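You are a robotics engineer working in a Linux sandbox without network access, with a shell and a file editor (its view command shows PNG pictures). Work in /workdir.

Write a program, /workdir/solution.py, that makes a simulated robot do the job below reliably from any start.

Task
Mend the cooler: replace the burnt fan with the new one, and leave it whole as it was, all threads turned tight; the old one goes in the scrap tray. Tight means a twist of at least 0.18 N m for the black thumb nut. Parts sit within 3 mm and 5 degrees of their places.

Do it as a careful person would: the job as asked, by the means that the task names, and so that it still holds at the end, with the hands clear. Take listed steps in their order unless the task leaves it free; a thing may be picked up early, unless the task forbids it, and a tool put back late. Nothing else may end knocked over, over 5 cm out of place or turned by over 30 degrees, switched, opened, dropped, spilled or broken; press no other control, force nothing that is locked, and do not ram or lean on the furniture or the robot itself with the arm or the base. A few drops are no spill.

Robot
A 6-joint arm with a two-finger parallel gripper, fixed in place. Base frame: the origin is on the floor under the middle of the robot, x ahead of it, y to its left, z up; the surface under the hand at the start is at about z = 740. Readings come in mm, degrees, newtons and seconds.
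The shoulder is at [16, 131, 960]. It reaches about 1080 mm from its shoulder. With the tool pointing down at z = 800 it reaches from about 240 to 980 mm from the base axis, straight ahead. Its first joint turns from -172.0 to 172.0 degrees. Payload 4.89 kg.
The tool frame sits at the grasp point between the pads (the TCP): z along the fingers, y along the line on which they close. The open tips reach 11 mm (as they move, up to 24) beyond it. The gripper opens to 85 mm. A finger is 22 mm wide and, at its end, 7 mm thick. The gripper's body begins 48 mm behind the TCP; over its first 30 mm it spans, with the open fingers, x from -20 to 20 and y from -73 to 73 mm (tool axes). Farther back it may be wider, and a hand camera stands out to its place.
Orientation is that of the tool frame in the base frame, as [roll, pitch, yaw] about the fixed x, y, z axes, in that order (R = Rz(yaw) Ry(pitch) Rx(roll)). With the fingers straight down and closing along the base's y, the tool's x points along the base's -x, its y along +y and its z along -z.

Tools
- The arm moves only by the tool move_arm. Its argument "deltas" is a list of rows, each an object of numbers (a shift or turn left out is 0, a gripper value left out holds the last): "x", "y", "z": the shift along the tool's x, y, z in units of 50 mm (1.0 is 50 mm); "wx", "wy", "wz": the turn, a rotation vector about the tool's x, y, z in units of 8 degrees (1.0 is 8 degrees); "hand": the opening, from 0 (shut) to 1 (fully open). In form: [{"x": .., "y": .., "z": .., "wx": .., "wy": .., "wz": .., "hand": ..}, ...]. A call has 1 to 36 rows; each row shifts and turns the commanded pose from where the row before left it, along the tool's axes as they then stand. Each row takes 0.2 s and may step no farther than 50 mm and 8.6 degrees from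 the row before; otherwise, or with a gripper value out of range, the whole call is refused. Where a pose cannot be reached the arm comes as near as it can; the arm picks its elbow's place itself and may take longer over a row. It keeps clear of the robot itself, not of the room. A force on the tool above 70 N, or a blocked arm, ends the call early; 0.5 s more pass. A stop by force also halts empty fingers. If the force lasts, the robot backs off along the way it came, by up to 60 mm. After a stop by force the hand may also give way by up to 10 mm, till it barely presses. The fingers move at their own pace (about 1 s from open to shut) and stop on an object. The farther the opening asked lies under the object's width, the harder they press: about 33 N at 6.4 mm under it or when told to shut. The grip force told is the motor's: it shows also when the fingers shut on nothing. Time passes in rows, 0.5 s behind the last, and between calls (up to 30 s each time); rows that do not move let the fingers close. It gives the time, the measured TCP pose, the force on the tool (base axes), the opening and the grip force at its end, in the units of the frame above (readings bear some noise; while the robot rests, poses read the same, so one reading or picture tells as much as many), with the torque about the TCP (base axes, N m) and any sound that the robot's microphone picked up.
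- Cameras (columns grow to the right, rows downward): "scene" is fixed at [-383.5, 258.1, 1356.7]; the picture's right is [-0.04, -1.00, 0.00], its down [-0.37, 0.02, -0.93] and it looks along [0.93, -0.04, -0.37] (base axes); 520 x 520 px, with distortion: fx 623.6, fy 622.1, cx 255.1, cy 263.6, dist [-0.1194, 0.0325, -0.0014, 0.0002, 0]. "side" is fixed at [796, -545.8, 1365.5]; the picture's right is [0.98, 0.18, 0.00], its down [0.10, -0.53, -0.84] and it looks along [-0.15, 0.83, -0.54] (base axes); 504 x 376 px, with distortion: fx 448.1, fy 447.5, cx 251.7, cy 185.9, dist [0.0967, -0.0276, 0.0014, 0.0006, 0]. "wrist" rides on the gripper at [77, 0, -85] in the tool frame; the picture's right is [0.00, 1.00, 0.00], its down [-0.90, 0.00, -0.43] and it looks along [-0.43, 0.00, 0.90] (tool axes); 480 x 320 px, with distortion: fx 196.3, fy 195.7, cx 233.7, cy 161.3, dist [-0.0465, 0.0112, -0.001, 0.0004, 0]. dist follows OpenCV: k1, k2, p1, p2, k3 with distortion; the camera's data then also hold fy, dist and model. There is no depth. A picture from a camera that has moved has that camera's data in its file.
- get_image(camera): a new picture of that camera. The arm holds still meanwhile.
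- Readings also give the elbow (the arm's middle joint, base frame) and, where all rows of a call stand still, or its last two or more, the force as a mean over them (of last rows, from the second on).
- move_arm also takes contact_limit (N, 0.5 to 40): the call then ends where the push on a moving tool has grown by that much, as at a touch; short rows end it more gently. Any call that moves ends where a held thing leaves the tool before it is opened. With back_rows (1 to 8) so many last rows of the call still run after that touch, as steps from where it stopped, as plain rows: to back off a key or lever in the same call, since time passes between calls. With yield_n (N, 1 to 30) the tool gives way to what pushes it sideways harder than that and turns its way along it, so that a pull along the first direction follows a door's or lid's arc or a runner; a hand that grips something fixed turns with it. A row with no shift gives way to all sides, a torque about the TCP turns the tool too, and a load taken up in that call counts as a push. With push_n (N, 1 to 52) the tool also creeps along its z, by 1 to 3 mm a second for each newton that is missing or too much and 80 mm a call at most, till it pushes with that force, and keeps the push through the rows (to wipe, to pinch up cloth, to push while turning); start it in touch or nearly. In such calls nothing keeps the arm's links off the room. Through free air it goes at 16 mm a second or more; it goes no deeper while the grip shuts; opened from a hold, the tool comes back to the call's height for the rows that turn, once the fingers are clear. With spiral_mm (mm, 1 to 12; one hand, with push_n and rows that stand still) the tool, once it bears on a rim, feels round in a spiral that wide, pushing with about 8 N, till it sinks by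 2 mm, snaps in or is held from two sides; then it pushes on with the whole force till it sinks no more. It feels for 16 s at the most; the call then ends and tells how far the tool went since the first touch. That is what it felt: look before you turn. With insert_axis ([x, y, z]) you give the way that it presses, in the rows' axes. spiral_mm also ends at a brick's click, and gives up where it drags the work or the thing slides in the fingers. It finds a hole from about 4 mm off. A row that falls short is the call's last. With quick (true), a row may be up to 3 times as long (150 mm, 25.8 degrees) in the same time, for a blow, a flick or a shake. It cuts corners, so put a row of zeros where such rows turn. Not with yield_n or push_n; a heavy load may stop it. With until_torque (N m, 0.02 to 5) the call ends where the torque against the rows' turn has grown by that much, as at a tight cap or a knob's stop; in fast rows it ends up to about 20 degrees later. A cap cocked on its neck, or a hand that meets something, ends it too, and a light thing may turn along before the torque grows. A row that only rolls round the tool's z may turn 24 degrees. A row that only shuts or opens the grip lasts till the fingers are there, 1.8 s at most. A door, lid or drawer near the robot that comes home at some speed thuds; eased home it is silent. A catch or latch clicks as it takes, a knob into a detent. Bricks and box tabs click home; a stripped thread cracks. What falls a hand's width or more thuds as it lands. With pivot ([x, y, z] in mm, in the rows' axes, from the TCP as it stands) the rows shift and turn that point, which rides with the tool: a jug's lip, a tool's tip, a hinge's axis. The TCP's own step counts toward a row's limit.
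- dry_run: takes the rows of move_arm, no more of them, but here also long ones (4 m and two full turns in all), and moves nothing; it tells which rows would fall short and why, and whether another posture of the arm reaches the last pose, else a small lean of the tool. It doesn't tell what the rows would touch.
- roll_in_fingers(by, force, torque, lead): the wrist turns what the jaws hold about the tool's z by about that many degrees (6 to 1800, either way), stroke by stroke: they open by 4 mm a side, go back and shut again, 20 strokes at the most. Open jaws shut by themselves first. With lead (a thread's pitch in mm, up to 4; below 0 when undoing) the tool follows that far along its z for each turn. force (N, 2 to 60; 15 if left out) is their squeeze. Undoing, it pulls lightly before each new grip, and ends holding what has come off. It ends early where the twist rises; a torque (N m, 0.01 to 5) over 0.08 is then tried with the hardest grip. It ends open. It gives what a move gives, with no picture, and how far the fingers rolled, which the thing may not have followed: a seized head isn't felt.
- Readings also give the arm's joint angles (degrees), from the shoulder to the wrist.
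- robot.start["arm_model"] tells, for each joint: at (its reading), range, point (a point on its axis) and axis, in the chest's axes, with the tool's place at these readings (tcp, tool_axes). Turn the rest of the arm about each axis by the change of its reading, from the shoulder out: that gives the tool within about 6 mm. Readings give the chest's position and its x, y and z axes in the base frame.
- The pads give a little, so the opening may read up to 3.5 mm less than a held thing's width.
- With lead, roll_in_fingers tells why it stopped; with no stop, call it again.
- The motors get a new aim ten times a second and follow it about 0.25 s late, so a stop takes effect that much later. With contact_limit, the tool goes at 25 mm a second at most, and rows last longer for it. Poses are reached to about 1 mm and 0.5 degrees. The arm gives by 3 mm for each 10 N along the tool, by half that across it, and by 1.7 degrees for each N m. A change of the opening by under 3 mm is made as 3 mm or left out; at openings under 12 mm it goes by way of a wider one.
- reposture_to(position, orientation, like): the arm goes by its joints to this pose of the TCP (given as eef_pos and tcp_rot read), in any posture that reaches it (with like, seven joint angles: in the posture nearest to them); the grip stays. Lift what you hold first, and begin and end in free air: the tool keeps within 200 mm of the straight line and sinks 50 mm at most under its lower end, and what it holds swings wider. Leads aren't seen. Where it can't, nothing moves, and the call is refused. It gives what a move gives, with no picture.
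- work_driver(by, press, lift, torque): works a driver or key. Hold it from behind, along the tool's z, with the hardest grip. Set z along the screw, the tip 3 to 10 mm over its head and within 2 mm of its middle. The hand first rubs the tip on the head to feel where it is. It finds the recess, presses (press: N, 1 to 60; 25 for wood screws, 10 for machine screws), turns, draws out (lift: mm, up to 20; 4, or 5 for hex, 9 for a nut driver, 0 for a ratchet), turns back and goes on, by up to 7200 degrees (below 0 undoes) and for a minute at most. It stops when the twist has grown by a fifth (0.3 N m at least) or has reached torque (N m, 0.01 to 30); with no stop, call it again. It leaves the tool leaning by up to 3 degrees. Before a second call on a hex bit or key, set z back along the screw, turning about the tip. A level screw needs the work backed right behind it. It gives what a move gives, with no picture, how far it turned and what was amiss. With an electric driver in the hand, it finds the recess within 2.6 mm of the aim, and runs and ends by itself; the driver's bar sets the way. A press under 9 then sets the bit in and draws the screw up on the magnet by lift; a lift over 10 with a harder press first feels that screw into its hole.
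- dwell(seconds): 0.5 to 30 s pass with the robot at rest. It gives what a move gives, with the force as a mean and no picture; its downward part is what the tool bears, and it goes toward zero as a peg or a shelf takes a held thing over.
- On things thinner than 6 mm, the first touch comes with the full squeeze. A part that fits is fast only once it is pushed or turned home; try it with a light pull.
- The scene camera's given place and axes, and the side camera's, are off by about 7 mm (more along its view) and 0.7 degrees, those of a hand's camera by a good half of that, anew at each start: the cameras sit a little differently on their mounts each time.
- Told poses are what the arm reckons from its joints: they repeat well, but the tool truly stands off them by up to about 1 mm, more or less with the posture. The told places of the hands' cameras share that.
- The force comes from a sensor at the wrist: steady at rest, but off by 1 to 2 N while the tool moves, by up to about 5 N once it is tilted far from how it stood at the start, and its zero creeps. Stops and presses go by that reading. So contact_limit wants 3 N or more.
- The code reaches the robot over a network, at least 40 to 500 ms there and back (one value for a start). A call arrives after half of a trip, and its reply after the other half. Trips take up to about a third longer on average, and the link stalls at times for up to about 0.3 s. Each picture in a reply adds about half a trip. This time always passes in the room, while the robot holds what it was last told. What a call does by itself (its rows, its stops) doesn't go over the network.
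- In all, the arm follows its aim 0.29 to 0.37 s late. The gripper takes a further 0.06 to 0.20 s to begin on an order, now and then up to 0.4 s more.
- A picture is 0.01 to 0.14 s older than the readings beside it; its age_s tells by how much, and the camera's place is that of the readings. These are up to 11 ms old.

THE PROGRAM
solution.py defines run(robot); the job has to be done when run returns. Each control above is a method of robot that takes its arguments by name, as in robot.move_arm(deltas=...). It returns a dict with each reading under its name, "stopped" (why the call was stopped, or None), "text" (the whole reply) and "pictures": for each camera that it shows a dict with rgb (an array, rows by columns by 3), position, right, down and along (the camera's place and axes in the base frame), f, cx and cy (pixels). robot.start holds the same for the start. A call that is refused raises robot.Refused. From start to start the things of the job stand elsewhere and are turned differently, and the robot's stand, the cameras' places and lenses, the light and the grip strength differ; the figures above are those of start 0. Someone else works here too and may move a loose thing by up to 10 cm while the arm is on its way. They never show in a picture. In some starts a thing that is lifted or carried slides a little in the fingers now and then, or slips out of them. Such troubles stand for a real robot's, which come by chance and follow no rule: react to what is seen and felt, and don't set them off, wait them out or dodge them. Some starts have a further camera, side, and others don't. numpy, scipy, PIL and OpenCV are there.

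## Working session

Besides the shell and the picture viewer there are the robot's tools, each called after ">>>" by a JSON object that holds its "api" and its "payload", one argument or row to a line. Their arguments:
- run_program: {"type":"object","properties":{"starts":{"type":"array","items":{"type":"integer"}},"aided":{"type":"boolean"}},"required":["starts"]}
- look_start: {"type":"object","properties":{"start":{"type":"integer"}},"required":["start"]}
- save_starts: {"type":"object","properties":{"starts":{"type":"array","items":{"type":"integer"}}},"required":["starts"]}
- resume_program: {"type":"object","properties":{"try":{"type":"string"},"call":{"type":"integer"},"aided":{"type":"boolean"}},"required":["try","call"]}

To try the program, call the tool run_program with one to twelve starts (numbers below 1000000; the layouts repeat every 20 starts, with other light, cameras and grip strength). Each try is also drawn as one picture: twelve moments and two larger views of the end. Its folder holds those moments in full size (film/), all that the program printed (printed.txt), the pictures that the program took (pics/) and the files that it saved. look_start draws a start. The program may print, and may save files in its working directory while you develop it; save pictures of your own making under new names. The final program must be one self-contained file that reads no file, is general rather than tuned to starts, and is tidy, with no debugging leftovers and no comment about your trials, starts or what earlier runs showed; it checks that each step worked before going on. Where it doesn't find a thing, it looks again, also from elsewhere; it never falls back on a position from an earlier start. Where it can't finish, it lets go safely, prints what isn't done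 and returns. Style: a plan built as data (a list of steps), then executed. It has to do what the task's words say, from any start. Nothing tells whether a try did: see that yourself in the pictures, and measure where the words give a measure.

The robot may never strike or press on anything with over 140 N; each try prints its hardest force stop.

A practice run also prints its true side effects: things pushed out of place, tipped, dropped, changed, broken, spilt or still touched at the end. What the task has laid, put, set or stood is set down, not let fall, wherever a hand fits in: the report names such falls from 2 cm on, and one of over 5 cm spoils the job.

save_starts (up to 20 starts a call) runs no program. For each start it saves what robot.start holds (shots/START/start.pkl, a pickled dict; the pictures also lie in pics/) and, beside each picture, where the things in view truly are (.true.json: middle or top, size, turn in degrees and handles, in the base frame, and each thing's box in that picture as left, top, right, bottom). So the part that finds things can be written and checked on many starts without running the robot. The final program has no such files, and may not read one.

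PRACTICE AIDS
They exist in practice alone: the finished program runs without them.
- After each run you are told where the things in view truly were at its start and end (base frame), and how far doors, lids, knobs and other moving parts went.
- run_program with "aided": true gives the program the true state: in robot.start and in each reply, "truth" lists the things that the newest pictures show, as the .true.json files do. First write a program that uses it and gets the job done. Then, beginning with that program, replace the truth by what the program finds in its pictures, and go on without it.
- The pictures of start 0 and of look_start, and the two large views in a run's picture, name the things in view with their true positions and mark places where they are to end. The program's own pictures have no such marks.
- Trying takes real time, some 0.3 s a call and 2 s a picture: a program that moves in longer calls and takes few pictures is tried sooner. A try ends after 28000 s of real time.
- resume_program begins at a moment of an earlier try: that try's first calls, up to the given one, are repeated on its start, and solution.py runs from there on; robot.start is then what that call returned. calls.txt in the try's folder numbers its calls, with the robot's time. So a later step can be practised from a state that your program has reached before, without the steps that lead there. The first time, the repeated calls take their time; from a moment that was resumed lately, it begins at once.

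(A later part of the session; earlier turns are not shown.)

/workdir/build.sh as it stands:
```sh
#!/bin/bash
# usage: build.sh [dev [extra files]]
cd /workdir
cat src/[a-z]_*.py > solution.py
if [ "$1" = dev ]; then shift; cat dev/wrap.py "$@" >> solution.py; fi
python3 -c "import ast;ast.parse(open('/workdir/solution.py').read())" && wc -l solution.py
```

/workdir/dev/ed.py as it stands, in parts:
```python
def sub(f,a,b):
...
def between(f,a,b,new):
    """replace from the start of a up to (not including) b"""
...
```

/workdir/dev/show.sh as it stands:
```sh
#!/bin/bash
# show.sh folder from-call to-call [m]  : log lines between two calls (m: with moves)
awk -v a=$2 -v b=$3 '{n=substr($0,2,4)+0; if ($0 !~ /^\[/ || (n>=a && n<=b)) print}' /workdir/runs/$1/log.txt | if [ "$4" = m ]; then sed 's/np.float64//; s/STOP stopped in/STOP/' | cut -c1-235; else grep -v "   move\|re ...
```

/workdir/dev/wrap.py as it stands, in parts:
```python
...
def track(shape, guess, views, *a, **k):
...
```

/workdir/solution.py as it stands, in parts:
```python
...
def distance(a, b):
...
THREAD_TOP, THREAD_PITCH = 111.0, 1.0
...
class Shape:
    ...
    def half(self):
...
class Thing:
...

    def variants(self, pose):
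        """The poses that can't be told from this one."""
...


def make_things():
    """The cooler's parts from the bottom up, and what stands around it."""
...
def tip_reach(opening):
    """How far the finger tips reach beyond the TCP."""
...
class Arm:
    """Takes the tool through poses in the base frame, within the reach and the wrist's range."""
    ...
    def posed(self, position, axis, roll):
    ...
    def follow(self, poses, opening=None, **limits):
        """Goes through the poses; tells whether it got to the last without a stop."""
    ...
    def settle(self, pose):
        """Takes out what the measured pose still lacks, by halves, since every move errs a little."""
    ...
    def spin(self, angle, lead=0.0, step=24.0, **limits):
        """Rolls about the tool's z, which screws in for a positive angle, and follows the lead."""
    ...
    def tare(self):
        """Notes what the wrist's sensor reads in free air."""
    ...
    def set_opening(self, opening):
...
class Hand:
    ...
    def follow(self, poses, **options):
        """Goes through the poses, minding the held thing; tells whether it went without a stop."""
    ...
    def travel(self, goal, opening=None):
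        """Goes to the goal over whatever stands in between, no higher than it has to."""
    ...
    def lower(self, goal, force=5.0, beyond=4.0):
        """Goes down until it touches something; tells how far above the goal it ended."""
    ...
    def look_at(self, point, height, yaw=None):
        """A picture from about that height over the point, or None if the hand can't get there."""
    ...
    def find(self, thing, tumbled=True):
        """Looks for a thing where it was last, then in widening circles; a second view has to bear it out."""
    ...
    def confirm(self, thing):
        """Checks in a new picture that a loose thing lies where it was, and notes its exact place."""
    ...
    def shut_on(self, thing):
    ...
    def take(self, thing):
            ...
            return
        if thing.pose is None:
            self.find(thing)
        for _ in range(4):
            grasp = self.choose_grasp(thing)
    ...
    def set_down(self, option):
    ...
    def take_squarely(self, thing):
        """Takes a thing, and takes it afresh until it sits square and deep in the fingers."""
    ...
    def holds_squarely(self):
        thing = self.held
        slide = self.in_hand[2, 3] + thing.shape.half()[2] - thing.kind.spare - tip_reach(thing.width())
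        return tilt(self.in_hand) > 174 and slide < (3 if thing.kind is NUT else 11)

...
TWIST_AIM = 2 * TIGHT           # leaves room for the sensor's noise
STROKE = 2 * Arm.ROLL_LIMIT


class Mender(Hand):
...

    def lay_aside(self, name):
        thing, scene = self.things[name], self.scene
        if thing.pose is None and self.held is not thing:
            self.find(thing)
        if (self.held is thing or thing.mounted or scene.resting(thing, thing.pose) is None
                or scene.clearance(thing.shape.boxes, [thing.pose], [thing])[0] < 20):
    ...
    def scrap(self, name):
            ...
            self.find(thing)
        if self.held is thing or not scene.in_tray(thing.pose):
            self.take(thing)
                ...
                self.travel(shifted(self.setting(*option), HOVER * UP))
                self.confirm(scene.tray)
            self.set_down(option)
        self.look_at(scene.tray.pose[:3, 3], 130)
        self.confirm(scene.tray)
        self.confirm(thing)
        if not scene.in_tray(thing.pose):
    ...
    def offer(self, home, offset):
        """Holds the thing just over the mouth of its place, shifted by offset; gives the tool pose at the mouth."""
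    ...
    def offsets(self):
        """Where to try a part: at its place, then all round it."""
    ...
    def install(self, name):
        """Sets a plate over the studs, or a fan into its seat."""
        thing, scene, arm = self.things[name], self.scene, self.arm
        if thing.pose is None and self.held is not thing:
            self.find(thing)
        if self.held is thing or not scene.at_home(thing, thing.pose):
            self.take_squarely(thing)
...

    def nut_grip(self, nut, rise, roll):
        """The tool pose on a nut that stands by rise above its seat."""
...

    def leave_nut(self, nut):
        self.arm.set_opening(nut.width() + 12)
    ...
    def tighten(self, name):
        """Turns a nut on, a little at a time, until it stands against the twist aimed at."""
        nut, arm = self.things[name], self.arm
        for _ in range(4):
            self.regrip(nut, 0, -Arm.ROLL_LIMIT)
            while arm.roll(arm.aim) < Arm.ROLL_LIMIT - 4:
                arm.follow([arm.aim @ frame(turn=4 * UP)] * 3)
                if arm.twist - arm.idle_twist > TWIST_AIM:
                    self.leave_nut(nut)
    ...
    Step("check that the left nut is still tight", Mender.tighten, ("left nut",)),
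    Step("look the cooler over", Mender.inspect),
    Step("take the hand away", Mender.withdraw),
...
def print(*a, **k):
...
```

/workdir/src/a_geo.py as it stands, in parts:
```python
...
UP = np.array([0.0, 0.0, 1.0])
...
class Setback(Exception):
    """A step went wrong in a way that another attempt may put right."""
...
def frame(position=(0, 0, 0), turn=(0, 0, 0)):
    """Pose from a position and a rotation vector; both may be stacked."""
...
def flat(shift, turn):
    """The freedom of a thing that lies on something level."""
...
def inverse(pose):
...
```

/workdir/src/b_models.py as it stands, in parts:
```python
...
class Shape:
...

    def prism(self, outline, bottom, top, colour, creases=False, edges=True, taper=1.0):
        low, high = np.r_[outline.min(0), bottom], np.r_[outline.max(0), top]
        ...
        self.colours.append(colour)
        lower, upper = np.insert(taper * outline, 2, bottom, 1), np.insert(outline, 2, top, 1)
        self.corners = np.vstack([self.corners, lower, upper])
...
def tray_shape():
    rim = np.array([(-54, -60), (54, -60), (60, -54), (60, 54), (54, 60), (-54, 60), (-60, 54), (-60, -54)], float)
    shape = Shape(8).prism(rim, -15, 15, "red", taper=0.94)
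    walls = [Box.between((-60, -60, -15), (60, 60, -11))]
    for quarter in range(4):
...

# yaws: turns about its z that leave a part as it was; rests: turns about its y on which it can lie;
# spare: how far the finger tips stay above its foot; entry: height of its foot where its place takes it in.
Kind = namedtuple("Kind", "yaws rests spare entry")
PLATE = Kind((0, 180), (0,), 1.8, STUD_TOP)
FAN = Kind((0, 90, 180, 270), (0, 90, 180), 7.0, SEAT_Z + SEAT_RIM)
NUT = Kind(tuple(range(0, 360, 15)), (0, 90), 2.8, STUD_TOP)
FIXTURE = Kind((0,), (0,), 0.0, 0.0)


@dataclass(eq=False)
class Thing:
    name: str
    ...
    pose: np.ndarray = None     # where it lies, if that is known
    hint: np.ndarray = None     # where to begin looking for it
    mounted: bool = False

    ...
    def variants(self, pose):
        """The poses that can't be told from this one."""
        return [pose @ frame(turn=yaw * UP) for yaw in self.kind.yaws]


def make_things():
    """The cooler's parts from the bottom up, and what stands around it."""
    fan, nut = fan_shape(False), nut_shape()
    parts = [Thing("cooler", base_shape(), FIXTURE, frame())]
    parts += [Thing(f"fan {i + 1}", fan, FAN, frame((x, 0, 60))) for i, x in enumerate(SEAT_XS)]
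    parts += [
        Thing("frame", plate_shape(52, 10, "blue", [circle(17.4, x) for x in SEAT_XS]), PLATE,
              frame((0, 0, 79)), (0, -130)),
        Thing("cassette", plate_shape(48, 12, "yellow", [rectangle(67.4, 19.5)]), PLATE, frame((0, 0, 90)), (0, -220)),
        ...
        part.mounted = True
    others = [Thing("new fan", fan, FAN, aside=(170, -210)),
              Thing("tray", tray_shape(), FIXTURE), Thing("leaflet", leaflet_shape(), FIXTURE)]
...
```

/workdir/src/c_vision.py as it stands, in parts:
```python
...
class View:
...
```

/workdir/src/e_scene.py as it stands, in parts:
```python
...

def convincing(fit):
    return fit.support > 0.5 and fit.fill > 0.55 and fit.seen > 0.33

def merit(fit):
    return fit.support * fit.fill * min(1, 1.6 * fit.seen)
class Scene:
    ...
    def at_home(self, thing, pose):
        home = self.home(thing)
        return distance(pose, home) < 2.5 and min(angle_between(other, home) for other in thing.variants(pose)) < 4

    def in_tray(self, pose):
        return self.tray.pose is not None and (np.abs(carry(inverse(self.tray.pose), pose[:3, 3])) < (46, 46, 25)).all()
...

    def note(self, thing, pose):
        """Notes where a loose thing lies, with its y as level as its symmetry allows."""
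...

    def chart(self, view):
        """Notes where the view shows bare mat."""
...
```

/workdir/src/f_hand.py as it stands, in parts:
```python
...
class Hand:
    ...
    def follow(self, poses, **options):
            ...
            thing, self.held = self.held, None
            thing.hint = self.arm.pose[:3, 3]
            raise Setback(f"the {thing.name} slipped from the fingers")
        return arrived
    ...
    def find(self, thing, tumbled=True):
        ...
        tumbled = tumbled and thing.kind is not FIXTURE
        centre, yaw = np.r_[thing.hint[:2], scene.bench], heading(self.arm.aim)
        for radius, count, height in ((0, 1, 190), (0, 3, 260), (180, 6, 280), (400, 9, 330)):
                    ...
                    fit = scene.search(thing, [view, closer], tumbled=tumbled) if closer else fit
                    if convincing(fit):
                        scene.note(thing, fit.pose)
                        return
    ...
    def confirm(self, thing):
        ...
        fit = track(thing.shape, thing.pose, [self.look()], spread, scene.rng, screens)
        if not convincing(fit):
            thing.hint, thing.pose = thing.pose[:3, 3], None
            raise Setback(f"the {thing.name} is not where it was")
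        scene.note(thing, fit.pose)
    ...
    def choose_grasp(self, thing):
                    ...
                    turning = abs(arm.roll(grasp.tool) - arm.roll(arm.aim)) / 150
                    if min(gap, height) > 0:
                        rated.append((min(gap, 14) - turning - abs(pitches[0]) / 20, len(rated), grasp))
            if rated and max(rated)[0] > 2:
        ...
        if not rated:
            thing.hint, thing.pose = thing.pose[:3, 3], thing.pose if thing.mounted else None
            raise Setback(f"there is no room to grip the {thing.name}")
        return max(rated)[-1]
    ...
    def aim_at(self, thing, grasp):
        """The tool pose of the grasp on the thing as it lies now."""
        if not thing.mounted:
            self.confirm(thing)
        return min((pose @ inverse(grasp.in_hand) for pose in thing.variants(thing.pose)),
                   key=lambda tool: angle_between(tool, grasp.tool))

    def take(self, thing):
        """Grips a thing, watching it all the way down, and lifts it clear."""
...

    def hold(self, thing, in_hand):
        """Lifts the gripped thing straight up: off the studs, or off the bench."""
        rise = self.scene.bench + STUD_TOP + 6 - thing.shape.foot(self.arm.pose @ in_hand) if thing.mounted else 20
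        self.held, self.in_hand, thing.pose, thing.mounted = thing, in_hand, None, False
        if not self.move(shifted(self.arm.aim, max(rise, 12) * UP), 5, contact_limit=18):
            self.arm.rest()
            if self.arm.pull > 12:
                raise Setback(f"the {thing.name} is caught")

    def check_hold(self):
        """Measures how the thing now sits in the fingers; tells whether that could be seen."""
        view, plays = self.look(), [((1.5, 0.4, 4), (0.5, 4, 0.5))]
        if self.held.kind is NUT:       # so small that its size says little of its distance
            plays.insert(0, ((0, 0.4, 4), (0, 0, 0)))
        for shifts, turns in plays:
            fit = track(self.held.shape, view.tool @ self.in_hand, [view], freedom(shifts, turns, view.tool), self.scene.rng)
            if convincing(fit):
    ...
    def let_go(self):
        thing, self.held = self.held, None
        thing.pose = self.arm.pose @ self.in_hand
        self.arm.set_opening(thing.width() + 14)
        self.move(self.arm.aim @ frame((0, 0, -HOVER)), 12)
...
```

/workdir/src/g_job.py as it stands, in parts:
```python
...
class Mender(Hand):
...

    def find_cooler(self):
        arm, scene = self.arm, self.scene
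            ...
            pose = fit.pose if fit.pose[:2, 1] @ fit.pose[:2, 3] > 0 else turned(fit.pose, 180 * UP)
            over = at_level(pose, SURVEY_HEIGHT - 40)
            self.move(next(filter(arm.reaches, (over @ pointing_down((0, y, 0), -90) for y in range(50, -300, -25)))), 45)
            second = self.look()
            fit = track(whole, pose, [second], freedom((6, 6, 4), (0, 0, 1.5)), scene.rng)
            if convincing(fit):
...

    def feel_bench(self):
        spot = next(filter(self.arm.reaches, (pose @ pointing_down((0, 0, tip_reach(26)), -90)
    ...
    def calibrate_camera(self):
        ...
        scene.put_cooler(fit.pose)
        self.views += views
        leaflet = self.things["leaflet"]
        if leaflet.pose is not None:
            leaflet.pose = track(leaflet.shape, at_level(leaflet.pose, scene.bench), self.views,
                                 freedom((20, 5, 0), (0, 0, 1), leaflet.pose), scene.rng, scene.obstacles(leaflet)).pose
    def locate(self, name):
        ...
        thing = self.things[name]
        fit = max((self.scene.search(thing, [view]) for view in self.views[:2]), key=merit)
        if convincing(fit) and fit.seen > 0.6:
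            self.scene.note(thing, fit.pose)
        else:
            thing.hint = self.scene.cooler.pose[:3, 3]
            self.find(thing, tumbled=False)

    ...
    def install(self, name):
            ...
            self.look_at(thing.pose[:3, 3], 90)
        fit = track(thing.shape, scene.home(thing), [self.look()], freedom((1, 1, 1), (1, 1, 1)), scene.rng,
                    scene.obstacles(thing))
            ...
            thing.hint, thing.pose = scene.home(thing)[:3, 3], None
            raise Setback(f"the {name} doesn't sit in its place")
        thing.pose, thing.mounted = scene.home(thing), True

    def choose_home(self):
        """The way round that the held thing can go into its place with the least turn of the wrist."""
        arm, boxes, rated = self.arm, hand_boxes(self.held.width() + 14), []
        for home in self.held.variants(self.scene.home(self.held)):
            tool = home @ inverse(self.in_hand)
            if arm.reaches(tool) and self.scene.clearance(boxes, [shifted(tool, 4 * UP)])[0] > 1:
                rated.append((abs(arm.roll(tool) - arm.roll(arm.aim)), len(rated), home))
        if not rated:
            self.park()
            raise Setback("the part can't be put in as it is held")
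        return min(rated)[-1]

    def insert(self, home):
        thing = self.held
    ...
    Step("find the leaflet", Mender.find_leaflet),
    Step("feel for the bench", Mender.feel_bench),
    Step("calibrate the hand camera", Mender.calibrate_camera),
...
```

```bash
cd /workdir; python3 - <<'E'
exec(open('/workdir/dev/ed.py').read())
# models
sub('b','colour, creases=False, edges=True, taper=1.0):','colour, creases=False, edges=True):')
sub('b','np.insert(taper * outline, 2, bottom, 1)','np.insert(outline, 2, bottom, 1)')
between('b','    rim = np.array([(-54','    walls = [','''    rim = 58.7 * np.array([(-.93, -1), (.93, -1), (1, -.93), (1, .93), (.93, 1), (-.93, 1), (-1, .93), (-1, -.93)])
    shape = Shape(8).prism(rim, -15, 15, "red")
''')
between('b','# yaws: turns about its z','@dataclass','''# yaws: turns about its z that leave a part as it was; rests: turns about its y on which it can lie;
# spare: how far the finger tips stay above its foot; entry: height of its foot where its place takes it in;
# fill: the least share of its surface that has to show the right colour.
Kind = namedtuple("Kind", "yaws rests spare entry fill")
PLATE = Kind((0, 180), (0,), 1.8, STUD_TOP, 0.82)
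FAN = Kind((0, 90, 180, 270), (0, 90, 180), 7.0, SEAT_Z + SEAT_RIM, 0.55)
NUT = Kind(tuple(range(0, 360, 15)), (0, 90, 180), 2.8, STUD_TOP, 0.5)
FIXTURE = Kind((0,), (0,), 0.0, 0.0, 0.55)


''')
sub('b','''    hint: np.ndarray = None     # where to begin looking for it
''','''    last: np.ndarray = None     # where it was last, and is looked for first
''')
sub('b','''        return [pose @ frame(turn=yaw * UP) for yaw in self.kind.yaws]
''','''        return [pose @ frame(turn=yaw * UP) for yaw in self.kind.yaws]

    def nearest_variant(self, pose, like):
        return min(self.variants(pose), key=lambda variant: angle_between(variant, like))

    def lose(self, last):
        self.last, self.pose, self.mounted = last, None, False

    def bears_out(self, fit):
        return fit.support > 0.5 and fit.fill > self.kind.fill and fit.seen > 0.33
''')
sub('b','Thing("new fan", fan, FAN, aside=(170, -210))','Thing("new fan", fan, FAN, frame((0, 0, 60)), (170, -210))')
# scene
between('e','def convincing','def merit','')
sub('e','min(angle_between(other, home) for other in thing.variants(pose)) < 4','angle_between(thing.nearest_variant(pose, home), home) < 4')
between('e','    def note(self','    def chart','''    def on_stud(self, thing, pose):
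        if thing.kind is not NUT:
            return False
        shift = (pose - self.home(thing))[:3, 3]
        return np.hypot(*shift[:2]) < 3 and -3 < shift[2] < 9 and tilt(pose) < 12

    def note(self, thing, pose):
        """Notes where a thing lies: with its y as level as its symmetry allows, or else the way round it was."""
        if abs(pose[2, 2]) < 0.7:
            pose = min(thing.variants(pose), key=lambda variant: abs(variant[2, 1]))
        elif thing.last is not None:
            pose = thing.nearest_variant(pose, thing.last)
        thing.mounted = self.on_stud(thing, pose)
        squared = at_level(self.home(thing), pose[2, 3]) if thing.mounted else self.resting(thing, pose)
        thing.pose = thing.last = pose if squared is None else squared

''')
# hand
sub('f','''            thing.hint = self.arm.pose[:3, 3]
''','''            thing.lose(self.arm.pose @ self.in_hand)
''')
sub('f','np.r_[thing.hint[:2], scene.bench]','np.r_[thing.last[:2, 3], scene.bench]')
sub('f','''                    if convincing(fit):
                        scene.note''','''                    if thing.bears_out(fit):
                        scene.note''')
sub('f','''        if not convincing(fit):
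            thing.hint, thing.pose = thing.pose[:3, 3], None
''','''        if not thing.bears_out(fit):
            thing.lose(thing.pose)
''')
sub('f','''                    if min(gap, height) > 0:
                        rated.append((min(gap, 14) - turning - abs(pitches[0]) / 20, len(rated), grasp))''',
'''                    at_home = self.scene.home(thing) @ inverse(thing.pose) @ grasp.tool
                    awkward = 3 * (thing.kind is PLATE and not arm.reaches(at_home))
                    if min(gap, height) > 0:
                        rated.append((min(gap, 14) - turning - awkward - abs(pitches[0]) / 20, len(rated), grasp))''')
sub('f','''            thing.hint, thing.pose = thing.pose[:3, 3], thing.pose if thing.mounted else None
            raise Setback(f"there is no room to grip''','''            if not thing.mounted:
                thing.lose(thing.pose)
            raise Setback(f"there is no room to grip''')
sub('f','''            thing.hint, thing.pose = thing.pose[:3, 3], thing.pose if thing.mounted else None
            raise Setback(f"the fingers missed''','''            thing.lose(thing.pose)
            raise Setback(f"the fingers missed''')
between('f','        return min((pose @ inverse(grasp.in_hand)','    def take(self','''        return thing.nearest_variant(thing.pose, grasp.tool @ grasp.in_hand) @ inverse(grasp.in_hand)

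''')
between('f','    def hold(self','    def check_hold','''    def hold(self, thing, in_hand):
        """Lifts the gripped thing straight up: off the studs, or off the bench."""
        arm, grip, gripped = self.arm, self.arm.aim, self.arm.pose @ in_hand
        clear = self.scene.bench + STUD_TOP + 6 - thing.shape.foot(gripped)
        rise = max(clear, 12) if thing.mounted or self.scene.over_cooler(gripped) else 20
        thing.home = thing.nearest_variant(thing.home, thing.home @ inverse(thing.pose) @ gripped)
        self.held, self.in_hand = thing, in_hand
        thing.lose(gripped)
        if not self.move(shifted(grip, rise * UP), 5, contact_limit=18):
            arm.rest()
            if arm.pull > 12:
                self.move(shifted(arm.pose, -0.3 * arm.pull * UP))
                self.let_go().lose(gripped)
                raise Setback(f"the {thing.name} is caught")

''')
sub('e','''    def in_tray(self''','''    def over_cooler(self, pose):
        return (np.abs(carry(inverse(self.cooler.pose), pose[:3, 3])[:2]) < (100, 36)).all()

    def in_tray(self''')
sub('f','''            if convincing(fit):
                self.in_hand''','''            if self.held.bears_out(fit):
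                self.in_hand''')
sub('f','''        thing.pose = self.arm.pose @ self.in_hand
''','''        thing.pose = thing.last = self.arm.pose @ self.in_hand
''')
# job
between('g','            over = at_level(pose, SURVEY_HEIGHT - 40)','            fit = track(whole','''            second = self.look_over(pose, range(50, -300, -25))
''')
sub('g','''            if convincing(fit):
                scene.put_cooler''','''            if scene.cooler.bears_out(fit):
                scene.put_cooler''')
sub('g','''    def find_cooler(self):''','''    def look_over(self, cooler, distances):
        """A picture from high up, at the first of the distances behind the cooler that the arm reaches."""
        over = at_level(cooler, SURVEY_HEIGHT - 40)
        self.move(next(filter(self.arm.reaches, (over @ pointing_down((0, y, 0), -90) for y in distances)), self.arm.aim), 45)
        return self.look()

    def find_cooler(self):''')
sub('g','''            if convincing(fit):
                leaflet.pose''','''            if leaflet.bears_out(fit):
                leaflet.pose''')
sub('g','''    def feel_bench(self):''','''    def chart_front(self):
        self.views.append(self.look_over(self.scene.cooler.pose, range(-225, 0, 25)))

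    def feel_bench(self):''')
sub('g','''        self.views += views
''','')
sub('g','at_level(leaflet.pose, scene.bench), self.views,','at_level(leaflet.pose, scene.bench), self.views + views,')
sub('g','''for view in self.views[:2]), key=merit)
        if convincing(fit) and''','''for view in self.views), key=merit)
        if thing.bears_out(fit) and''')
sub('g','''            thing.hint = self.scene.cooler.pose[:3, 3]
''','''            thing.lose(self.scene.cooler.pose if fit.pose is None or merit(fit) < 0.25 else fit.pose)
''')
between('g','        fit = track(thing.shape, scene.home(thing)','            raise Setback(f"the {name} doesn\'t sit','''        fit = track(thing.shape, scene.home(thing), [self.look()], flat(1, 1), scene.rng, scene.obstacles(thing))
        if not (thing.bears_out(fit) and scene.at_home(thing, fit.pose)):
            thing.lose(scene.home(thing))
''')
between('g','    def choose_home','    def insert','''    def choose_home(self):
        """A plate goes back the way round that it was, if it can; a fan, with the least turn of the wrist."""
        arm, boxes, rated = self.arm, hand_boxes(self.held.width() + 14), []
        for home in self.held.variants(self.scene.home(self.held)):
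            tool = home @ inverse(self.in_hand)
            if arm.reaches(tool) and self.scene.clearance(boxes, [shifted(tool, 4 * UP)])[0] > 1:
                rated.append((abs(arm.roll(tool) - arm.roll(arm.aim)) * (self.held.kind is FAN), len(rated), home))
        if not rated:
            self.park()
            raise Setback("the part can't be put in as it is held")
        return min(rated)[-1]

''')
sub('g','''    Step("feel for the bench"''','''    Step("look for room before the cooler", Mender.chart_front),
    Step("feel for the bench"''')
sub('/workdir/dev/wrap.py','t.hint','t.last')
E
grep -n "convincing\|hint" src/*.py; cd /workdir; dev/show.sh 013_start19 100 135 m | cut -c1-200 | tail -40; grep -n "SAYS" runs/013_start{19,1,0,3,14,6}/log.txt
```

```text
[ 104  202.3]  > regrip right nut 1.84 166.00
[ 105  203.6]    move 1 {} {'hand': (37.6)} -> [781.1, -281.1, 874.7] [-179.8, -0.1, -45.4] F[-0.36, -0.27, -0.04] T[0.0, -0.06, -0.01] w37.5 j-165.9  
[ 106  207.1]    move 14 {'wz': 332.0} {} -> [781.3, -281.0, 875.0] [180.0, -0.1, -17.4] F[-0.8, 0.0, 0.3] T[-0.01, -0.1, 0.01] w37.5 j166.1  
[ 107  208.1]    move 1 {'x': -0.2, 'z': 0.5, 'wy': -0.1, 'wz': -0.1} {} -> [781.3, -281.0, 875.1] [180.0, -0.1, -17.3] F[-0.5, 0.0, 0.1] T[0.01, -0.07, 0.01] w37.5 j166.0  
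[ 108  209.1]    move 1 {'x': -0.2, 'z': 0.6, 'wy': -0.1} {} -> [780.3, -280.3, 874.0] [180.0, -0.1, -17.3] F[0.1, -0.5, 0.7] T[0.06, 0.02, -0.02] w37.5 j166.0  
[ 109  210.0]    move 1 {'x': 0.4, 'y': 0.2, 'wy': -0.1} {} -> [781.1, -280.9, 874.1] [-180.0, -0.1, -16.8] F[0.0, 0.1, 0.5] T[-0.04, 0.01, -0.02] w37.5 j165.5  
[ 110  211.2]    move dwell {'seconds': 0.5} -> [781.1, -280.9, 874.2] [-180.0, -0.1, -16.8] F[0.11, 0.16, 0.49] T[-0.08, 0.05, -0.01] w37.5  
[ 111  212.6]    move 1 {} {'hand': (15.6)} -> [781.1, -280.8, 874.2] [-180.0, -0.1, -16.8] F[0.06, 0.2, 0.44] T[-0.07, 0.0, -0.04] w25.5 j165.5  
[ 112  216.1]    move 14 {'z': -0.9, 'wz': -332.0} {} -> [781.0, -281.0, 875.0] [180.0, 0.2, -44.9] F[-0.7, -0.7, -0.1] T[-0.03, -0.06, -0.01] w25.5 j-166.3  
[ 112  216.1]  > regrip right nut 2.77 166.00
[ 113  217.5]    move 1 {} {'hand': (37.6)} -> [781.0, -281.0, 875.1] [179.9, 0.2, -44.9] F[-0.41, -0.02, 0.22] T[0.01, -0.06, 0.0] w37.5 j-166.4  
[ 114  221.2]    move 14 {'wz': 332.0} {} -> [781.2, -280.8, 875.4] [-179.8, -0.1, -16.9] F[-0.3, -0.5, 0.2] T[0.07, -0.06, 0.0] w37.5 j165.6  
[ 115  222.4]    move dwell {'seconds': 0.5} -> [781.1, -280.8, 875.4] [-179.8, -0.1, -16.9] F[-0.33, -0.39, 0.18] T[0.1, -0.06, -0.01] w37.5  
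[ 116  224.5]    move 1 {} {'hand': (15.6)} -> [781.1, -280.9, 875.4] [-179.7, -0.1, -16.9] F[-0.47, -0.6, 0.31] T[-0.04, -0.04, 0.02] w24.4 j165.5  
[ 117  228.1]    move 14 {'z': -0.9, 'wz': -332.0} {} -> [781.1, -281.3, 876.5] [-180.0, -0.1, -45.1] F[0.1, -0.5, -2.2] T[0.05, -0.04, -0.03] w24.4 j-166.2  
[ 117  228.1]  > regrip right nut 3.69 166.00
[ 118  229.4]    move 1 {} {'hand': (37.6)} -> [780.9, -281.2, 877.4] [-180.0, -0.1, -45.1] F[-0.14, -0.09, -0.85] T[-0.04, 0.0, -0.03] w37.3 j-166.2  
[ 119  233.0]    move 14 {'wz': 332.0} {} -> [781.3, -281.1, 876.9] [-179.7, 0.1, -17.1] F[-0.3, -0.4, -0.4] T[0.02, -0.04, 0.0] w37.3 j165.8  
[ 120  234.0]    move 1 {'x': -0.2, 'y': -0.1, 'z': 0.6, 'wx': -0.1, 'wy': 0.1, 'wz': 0.1} {} -> [781.6, -281.2, 876.2] [-179.8, 0.1, -16.8] F[-0.5, 0.3, 0.0] T[-0.04, -0.07, 0.0] w37.3 j165.5  
[ 121  235.0]    move 1 {'x': -0.3, 'y': -0.1, 'z': 0.2, 'wx': -0.1, 'wy': 0.1, 'wz': 0.2} {} -> [781.3, -281.0, 876.0] [180.0, -0.3, -17.3] F[-0.2, -0.1, 0.7] T[0.0, -0.04, 0.01] w37.3 j166.1  
[ 122  236.1]    move dwell {'seconds': 0.5} -> [780.7, -280.6, 875.9] [180.0, -0.3, -17.3] F[-0.27, 0.21, 0.33] T[-0.04, -0.01, 0.0] w37.3  
[ 123  237.9]    move 1 {} {'hand': (15.6)} -> [780.6, -280.9, 876.0] [179.9, -0.3, -17.3] F[-0.52, -0.65, 0.39] T[-0.06, -0.03, 0.0] w26.0 j166.1  
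[ 124  242.3]    move 14 {'z': -0.9, 'wz': -332.0} {} -> [780.7, -281.0, 876.7] [179.9, 0.0, -45.4] F[0.2, -0.5, -3.3] T[0.05, -0.02, 0.03] w26.0 j-165.8  
[ 124  242.3]  > thread_holds
[ 125  244.1]    move 5 {'z': -3.0} {} -> [780.7, -281.0, 876.7] [179.9, 0.0, -45.4] F[-0.22, -0.47, -9.48] T[0.05, 0.0, 0.03] w26.0 j-165.8  
[ 126  245.0]    move 1 {'z': 3.0} {} -> [780.7, -281.0, 876.7] [179.9, 0.0, -45.4] F[-1.3, 0.1, -5.2] T[0.09, 0.02, 0.04] w26.0 j-165.8  
[ 126  245.0]  < thread_holds True cpu 0.0 
[ 126  245.0]  > regrip right nut 4.61 166.00
[ 127  247.5]    move 1 {} {'hand': (37.6)} -> [780.8, -280.8, 875.9] [179.9, 0.0, -45.4] F[-0.35, -0.4, -0.57] T[0.05, -0.03, 0.0] w37.5 j-165.8  
[ 128  251.1]    move 14 {'wz': 332.0} {} -> [780.2, -280.4, 877.5] [179.9, -0.3, -17.3] F[0.3, 0.0, 0.2] T[0.0, 0.07, 0.01] w37.5 j166.0  
[ 129  252.0]    move 1 {'x': 0.4, 'y': 0.1, 'z': 0.4, 'wx': 0.1, 'wy': -0.1} {} -> [781.1, -281.3, 876.7] [-179.9, 0.2, -17.1] F[-0.5, 0.1, 0.0] T[-0.01, -0.07, -0.01] w37.5 j165.8  
[ 130  253.2]    move dwell {'seconds': 0.5} -> [781.1, -281.3, 876.8] [-179.9, 0.2, -17.1] F[-0.33, 0.12, -0.03] T[-0.03, -0.04, 0.0] w37.5  
[ 131  254.6]    move 1 {} {'hand': (15.6)} -> [781.1, -281.2, 876.9] [-179.9, 0.2, -17.1] F[-0.33, 0.34, 0.05] T[-0.05, -0.06, -0.01] w25.3 j165.8  
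[ 132  259.0]    move 14 {'z': -0.9, 'wz': -332.0} {} -> [781.0, -280.8, 877.8] [179.7, -0.1, -45.5] F[0.3, -0.2, -2.7] T[-0.03, 0.03, -0.01] w25.3 j-165.7  
[ 132  259.0]  > thread_holds
[ 133  260.7]    move 5 {'z': -3.2} {} -> [781.0, -280.9, 877.9] [179.8, 0.0, -45.5] F[-0.06, -0.42, -10.62] T[-0.02, -0.02, -0.03] w25.3 j-165.7  
[ 134  261.7]    move 1 {'z': 2.9} {} -> [781.1, -280.9, 877.9] [179.8, -0.1, -45.5] F[-1.4, 0.4, -5.1] T[0.01, 0.04, -0.01] w25.3 j-165.7  
[ 134  261.7]  < thread_holds True cpu 0.0 
[ 134  261.7]  > regrip right nut 5.53 166.00
[ 135  264.1]    move 1 {} {'hand': (37.6)} -> [780.9, -281.1, 877.0] [179.7, -0.1, -45.5] F[-0.41, -0.26, -0.1] T[0.1, 0.01, -0.01] w38.0 j-165.7  
runs/013_start19/log.txt:236:[ 148  287.1] SAYS take off the right nut: the right nut slipped from the fingers
runs/013_start19/log.txt:605:[ 311  571.9] SAYS put back the filter cassette: the cassette slipped from the fingers
runs/013_start19/log.txt:716:[ 358  646.3] SAYS put back the grille: the grille slipped from the fingers
runs/013_start19/log.txt:1168:[ 639 1121.8] SAYS The cooler is mended.
runs/013_start1/log.txt:609:[ 302  483.8] SAYS put back the filter cassette: the cassette doesn't sit in its place
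runs/013_start1/log.txt:983:[ 533  865.7] SAYS The cooler is mended.
runs/013_start0/log.txt:1049:[ 571  898.8] SAYS The cooler is mended.
runs/013_start3/log.txt:1071:[ 625 1038.9] SAYS The cooler is mended.
runs/013_start14/log.txt:980:[ 538  969.5] SAYS The cooler is mended.
runs/013_start6/log.txt:1048:[ 575  987.0] SAYS The cooler is mended.
```

```bash
cd /workdir; python3 - <<'E'
exec(open('/workdir/dev/ed.py').read())
sub('g','''STROKE = 2 * Arm.ROLL_LIMIT
''','''STROKE = 2 * Arm.ROLL_LIMIT
FREE_RISE = 6.0                 # how far above its seat a nut leaves the thread
''')
between('g','    def lay_aside(self','        if (self.held is thing or thing.mounted','''    def sighted(self, name):
        """The thing of that name, which is first looked for if it has been lost."""
        thing = self.things[name]
        if thing.pose is None and self.held is not thing:
            self.find(thing)
        return thing

    def lay_aside(self, name):
        thing, scene = self.sighted(name), self.scene
''')
between('g','''        thing, scene = self.things[name], self.scene
        if scene.tray.pose is None:''','        if self.held is thing or not scene.in_tray','''        scene, tray, thing = self.scene, self.sighted("tray"), self.sighted(name)
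''')
sub('g','''                self.confirm(scene.tray)
            self.set_down(option)
        self.look_at(scene.tray.pose[:3, 3], 130)
        self.confirm(scene.tray)
''','''                self.confirm(tray)
            self.set_down(option)
        self.look_at(tray.pose[:3, 3], 130)
        self.confirm(tray)
''')
sub('g','''        thing, scene, arm = self.things[name], self.scene, self.arm
        if thing.pose is None and self.held is not thing:
            self.find(thing)
''','''        thing, scene = self.sighted(name), self.scene
''')
between('g','    def nut_grip(self','    def leave_nut','''    def rise_of(self, nut):
        return nut.pose[2, 3] - self.scene.home(nut)[2, 3]

    def nut_grip(self, centre, nut, roll):
        """The tool pose on a nut whose centre stands there, with the wrist at that roll."""
        return self.arm.posed(centre[:3, 3] + nut.grip_height() * UP, -UP, roll)

    def regrip(self, nut, roll):
        """Takes hold of a nut on its stud."""
        arm, grip = self.arm, self.nut_grip(nut.pose, nut, roll)
        arm.set_opening(nut.width() + 12)
        if distance(arm.aim, grip) > 10:
            self.travel(shifted(self.nut_grip(nut.pose, nut, arm.roll(arm.aim)), 40 * UP))
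            arm.spin(roll - arm.roll(arm.aim))
            if self.lower(grip, force=6, beyond=0) > 2:
                raise Setback(f"the fingers met something on their way to the {nut.name}")
        else:
            arm.spin(roll - arm.roll(arm.aim))
        if distance(arm.pose, grip) > 1:
            arm.settle(grip)
        arm.tare()
        self.shut_on(nut)

    def turn(self, nut, angle, **limits):
        """Turns the gripped nut along its thread and notes how high it then stands; tells whether it turned freely."""
        arm, before = self.arm, self.arm.roll(self.arm.aim)
        freely = arm.spin(angle, THREAD_PITCH * (angle < 0 or self.rise_of(nut) > 0.5), **limits)
        rise = self.rise_of(nut) - (arm.roll(arm.aim) - before) / 360 * THREAD_PITCH
        nut.pose = shifted(self.scene.home(nut), np.clip(rise, 0, FREE_RISE) * UP)
        return freely

    def thread_holds(self):
        """Pulls lightly on the gripped nut."""
        arm, grip = self.arm, self.arm.aim
        arm.follow([at_level(grip, max(grip[2, 3], arm.pose[2, 3]) + up) for up in (1.5, 3, 3, 3, 3)])
        holds = arm.pull - arm.idle_pull > 2.5
        if holds:
            arm.follow([at_level(grip, arm.pose[2, 3])])
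        return holds

    def unscrew(self, name):
        nut = self.sighted(name)
        for _ in range(14 if nut.mounted else 0):
            self.regrip(nut, Arm.ROLL_LIMIT)
            self.turn(nut, -STROKE)
            if self.rise_of(nut) > FREE_RISE - 2 and not self.thread_holds():
                self.hold(nut, frame(nut.grip_height() * UP, (180, 0, 0)))
                break
        if nut.mounted:
            raise Setback(f"the {name} won't come off")
        self.lay_aside(name)

    def start_thread(self, nut):
        """Sets the nut on its stud and turns it till the thread has caught."""
        arm, seat = self.arm, self.scene.home(nut)
        self.take_squarely(nut)
        home = at_level(self.nut_grip(seat, nut, 2 - Arm.ROLL_LIMIT) @ frame(turn=(180, 0, 0)), seat[2, 3])
        for offset in self.offsets():
            mouth = self.offer(home, offset)
            arm.tare()
            if self.lower(mouth, force=4, beyond=6) < (THREAD_TOP - STUD_TOP) / 2:
                self.move(shifted(arm.aim, -1.2 * UP))
                arm.spin(Arm.ROLL_LIMIT - arm.roll(arm.aim), THREAD_PITCH)
                if self.thread_holds():
                    self.held, nut.pose, nut.mounted = None, shifted(seat, (FREE_RISE - THREAD_PITCH / 2) * UP), True
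                    return
            self.rise(8)
        self.park()
        raise Setback(f"the {nut.name} won't go onto its thread")

    def screw_on(self, name, slack):
        """Runs a nut down to the grille and takes it back by slack, so that the stack stays level."""
        nut = self.sighted(name)
        if not nut.mounted:
            self.start_thread(nut)
        for _ in range(12):
            self.regrip(nut, -Arm.ROLL_LIMIT)
            if not self.turn(nut, STROKE, until_torque=0.15) and self.rise_of(nut) < 2.5:
                break
        else:
            self.unscrew(name)
            raise Setback(f"the {name} doesn't come down on the grille")
        nut.pose = self.scene.home(nut)
        if slack:
            self.regrip(nut, max(self.arm.roll(self.arm.aim), slack - Arm.ROLL_LIMIT))
            self.turn(nut, -slack)
        self.leave_nut(nut)

''')
sub('g','''        nut, arm = self.things[name], self.arm
        for _ in range(4):
            self.regrip(nut, 0, -Arm.ROLL_LIMIT)
''','''        nut, arm = self.things[name], self.arm
        if not nut.mounted:
            self.screw_on(name, 0)
        for _ in range(4):
            self.regrip(nut, -Arm.ROLL_LIMIT)
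''')
sub('b','''    def variants(self, pose):''','''    def grip_height(self):
        """How far above its centre the TCP stands in a square grip."""
        return self.kind.spare - self.shape.half()[2] + tip_reach(self.width())

    def variants(self, pose):''')
sub('f','''        slide = self.in_hand[2, 3] + thing.shape.half()[2] - thing.kind.spare - tip_reach(thing.width())
''','''        slide = self.in_hand[2, 3] - thing.grip_height()
''')
sub('g','''    Step("look the cooler over"''','''    Step("check that the burnt fan still lies in the tray", Mender.scrap, ("burnt fan",)),
    Step("look the cooler over"''')
sub('f','''        if thing.pose is None:
            self.find(thing)
        for _ in range(4):''','''        for _ in range(4):''')
E
python3 - <<'E'
exec(open('/workdir/dev/lib.py').read())
t=make_things(); n=t['left nut']; print(THREAD_TOP-n.shape.foot(n.home), n.grip_height(), n.width())
E
./build.sh dev; which pyflakes; python3 -m pyflakes solution.py 2>&1 | head
```

```text
6.0 18.103379073498953 25.560720445136518
1801 solution.py
python3.13: No module named pyflakeswhich: no pyflakes in (/usr/local/sbin:/usr/local/bin:/usr/sbin:/usr/bin:/sbin:/bin)
```

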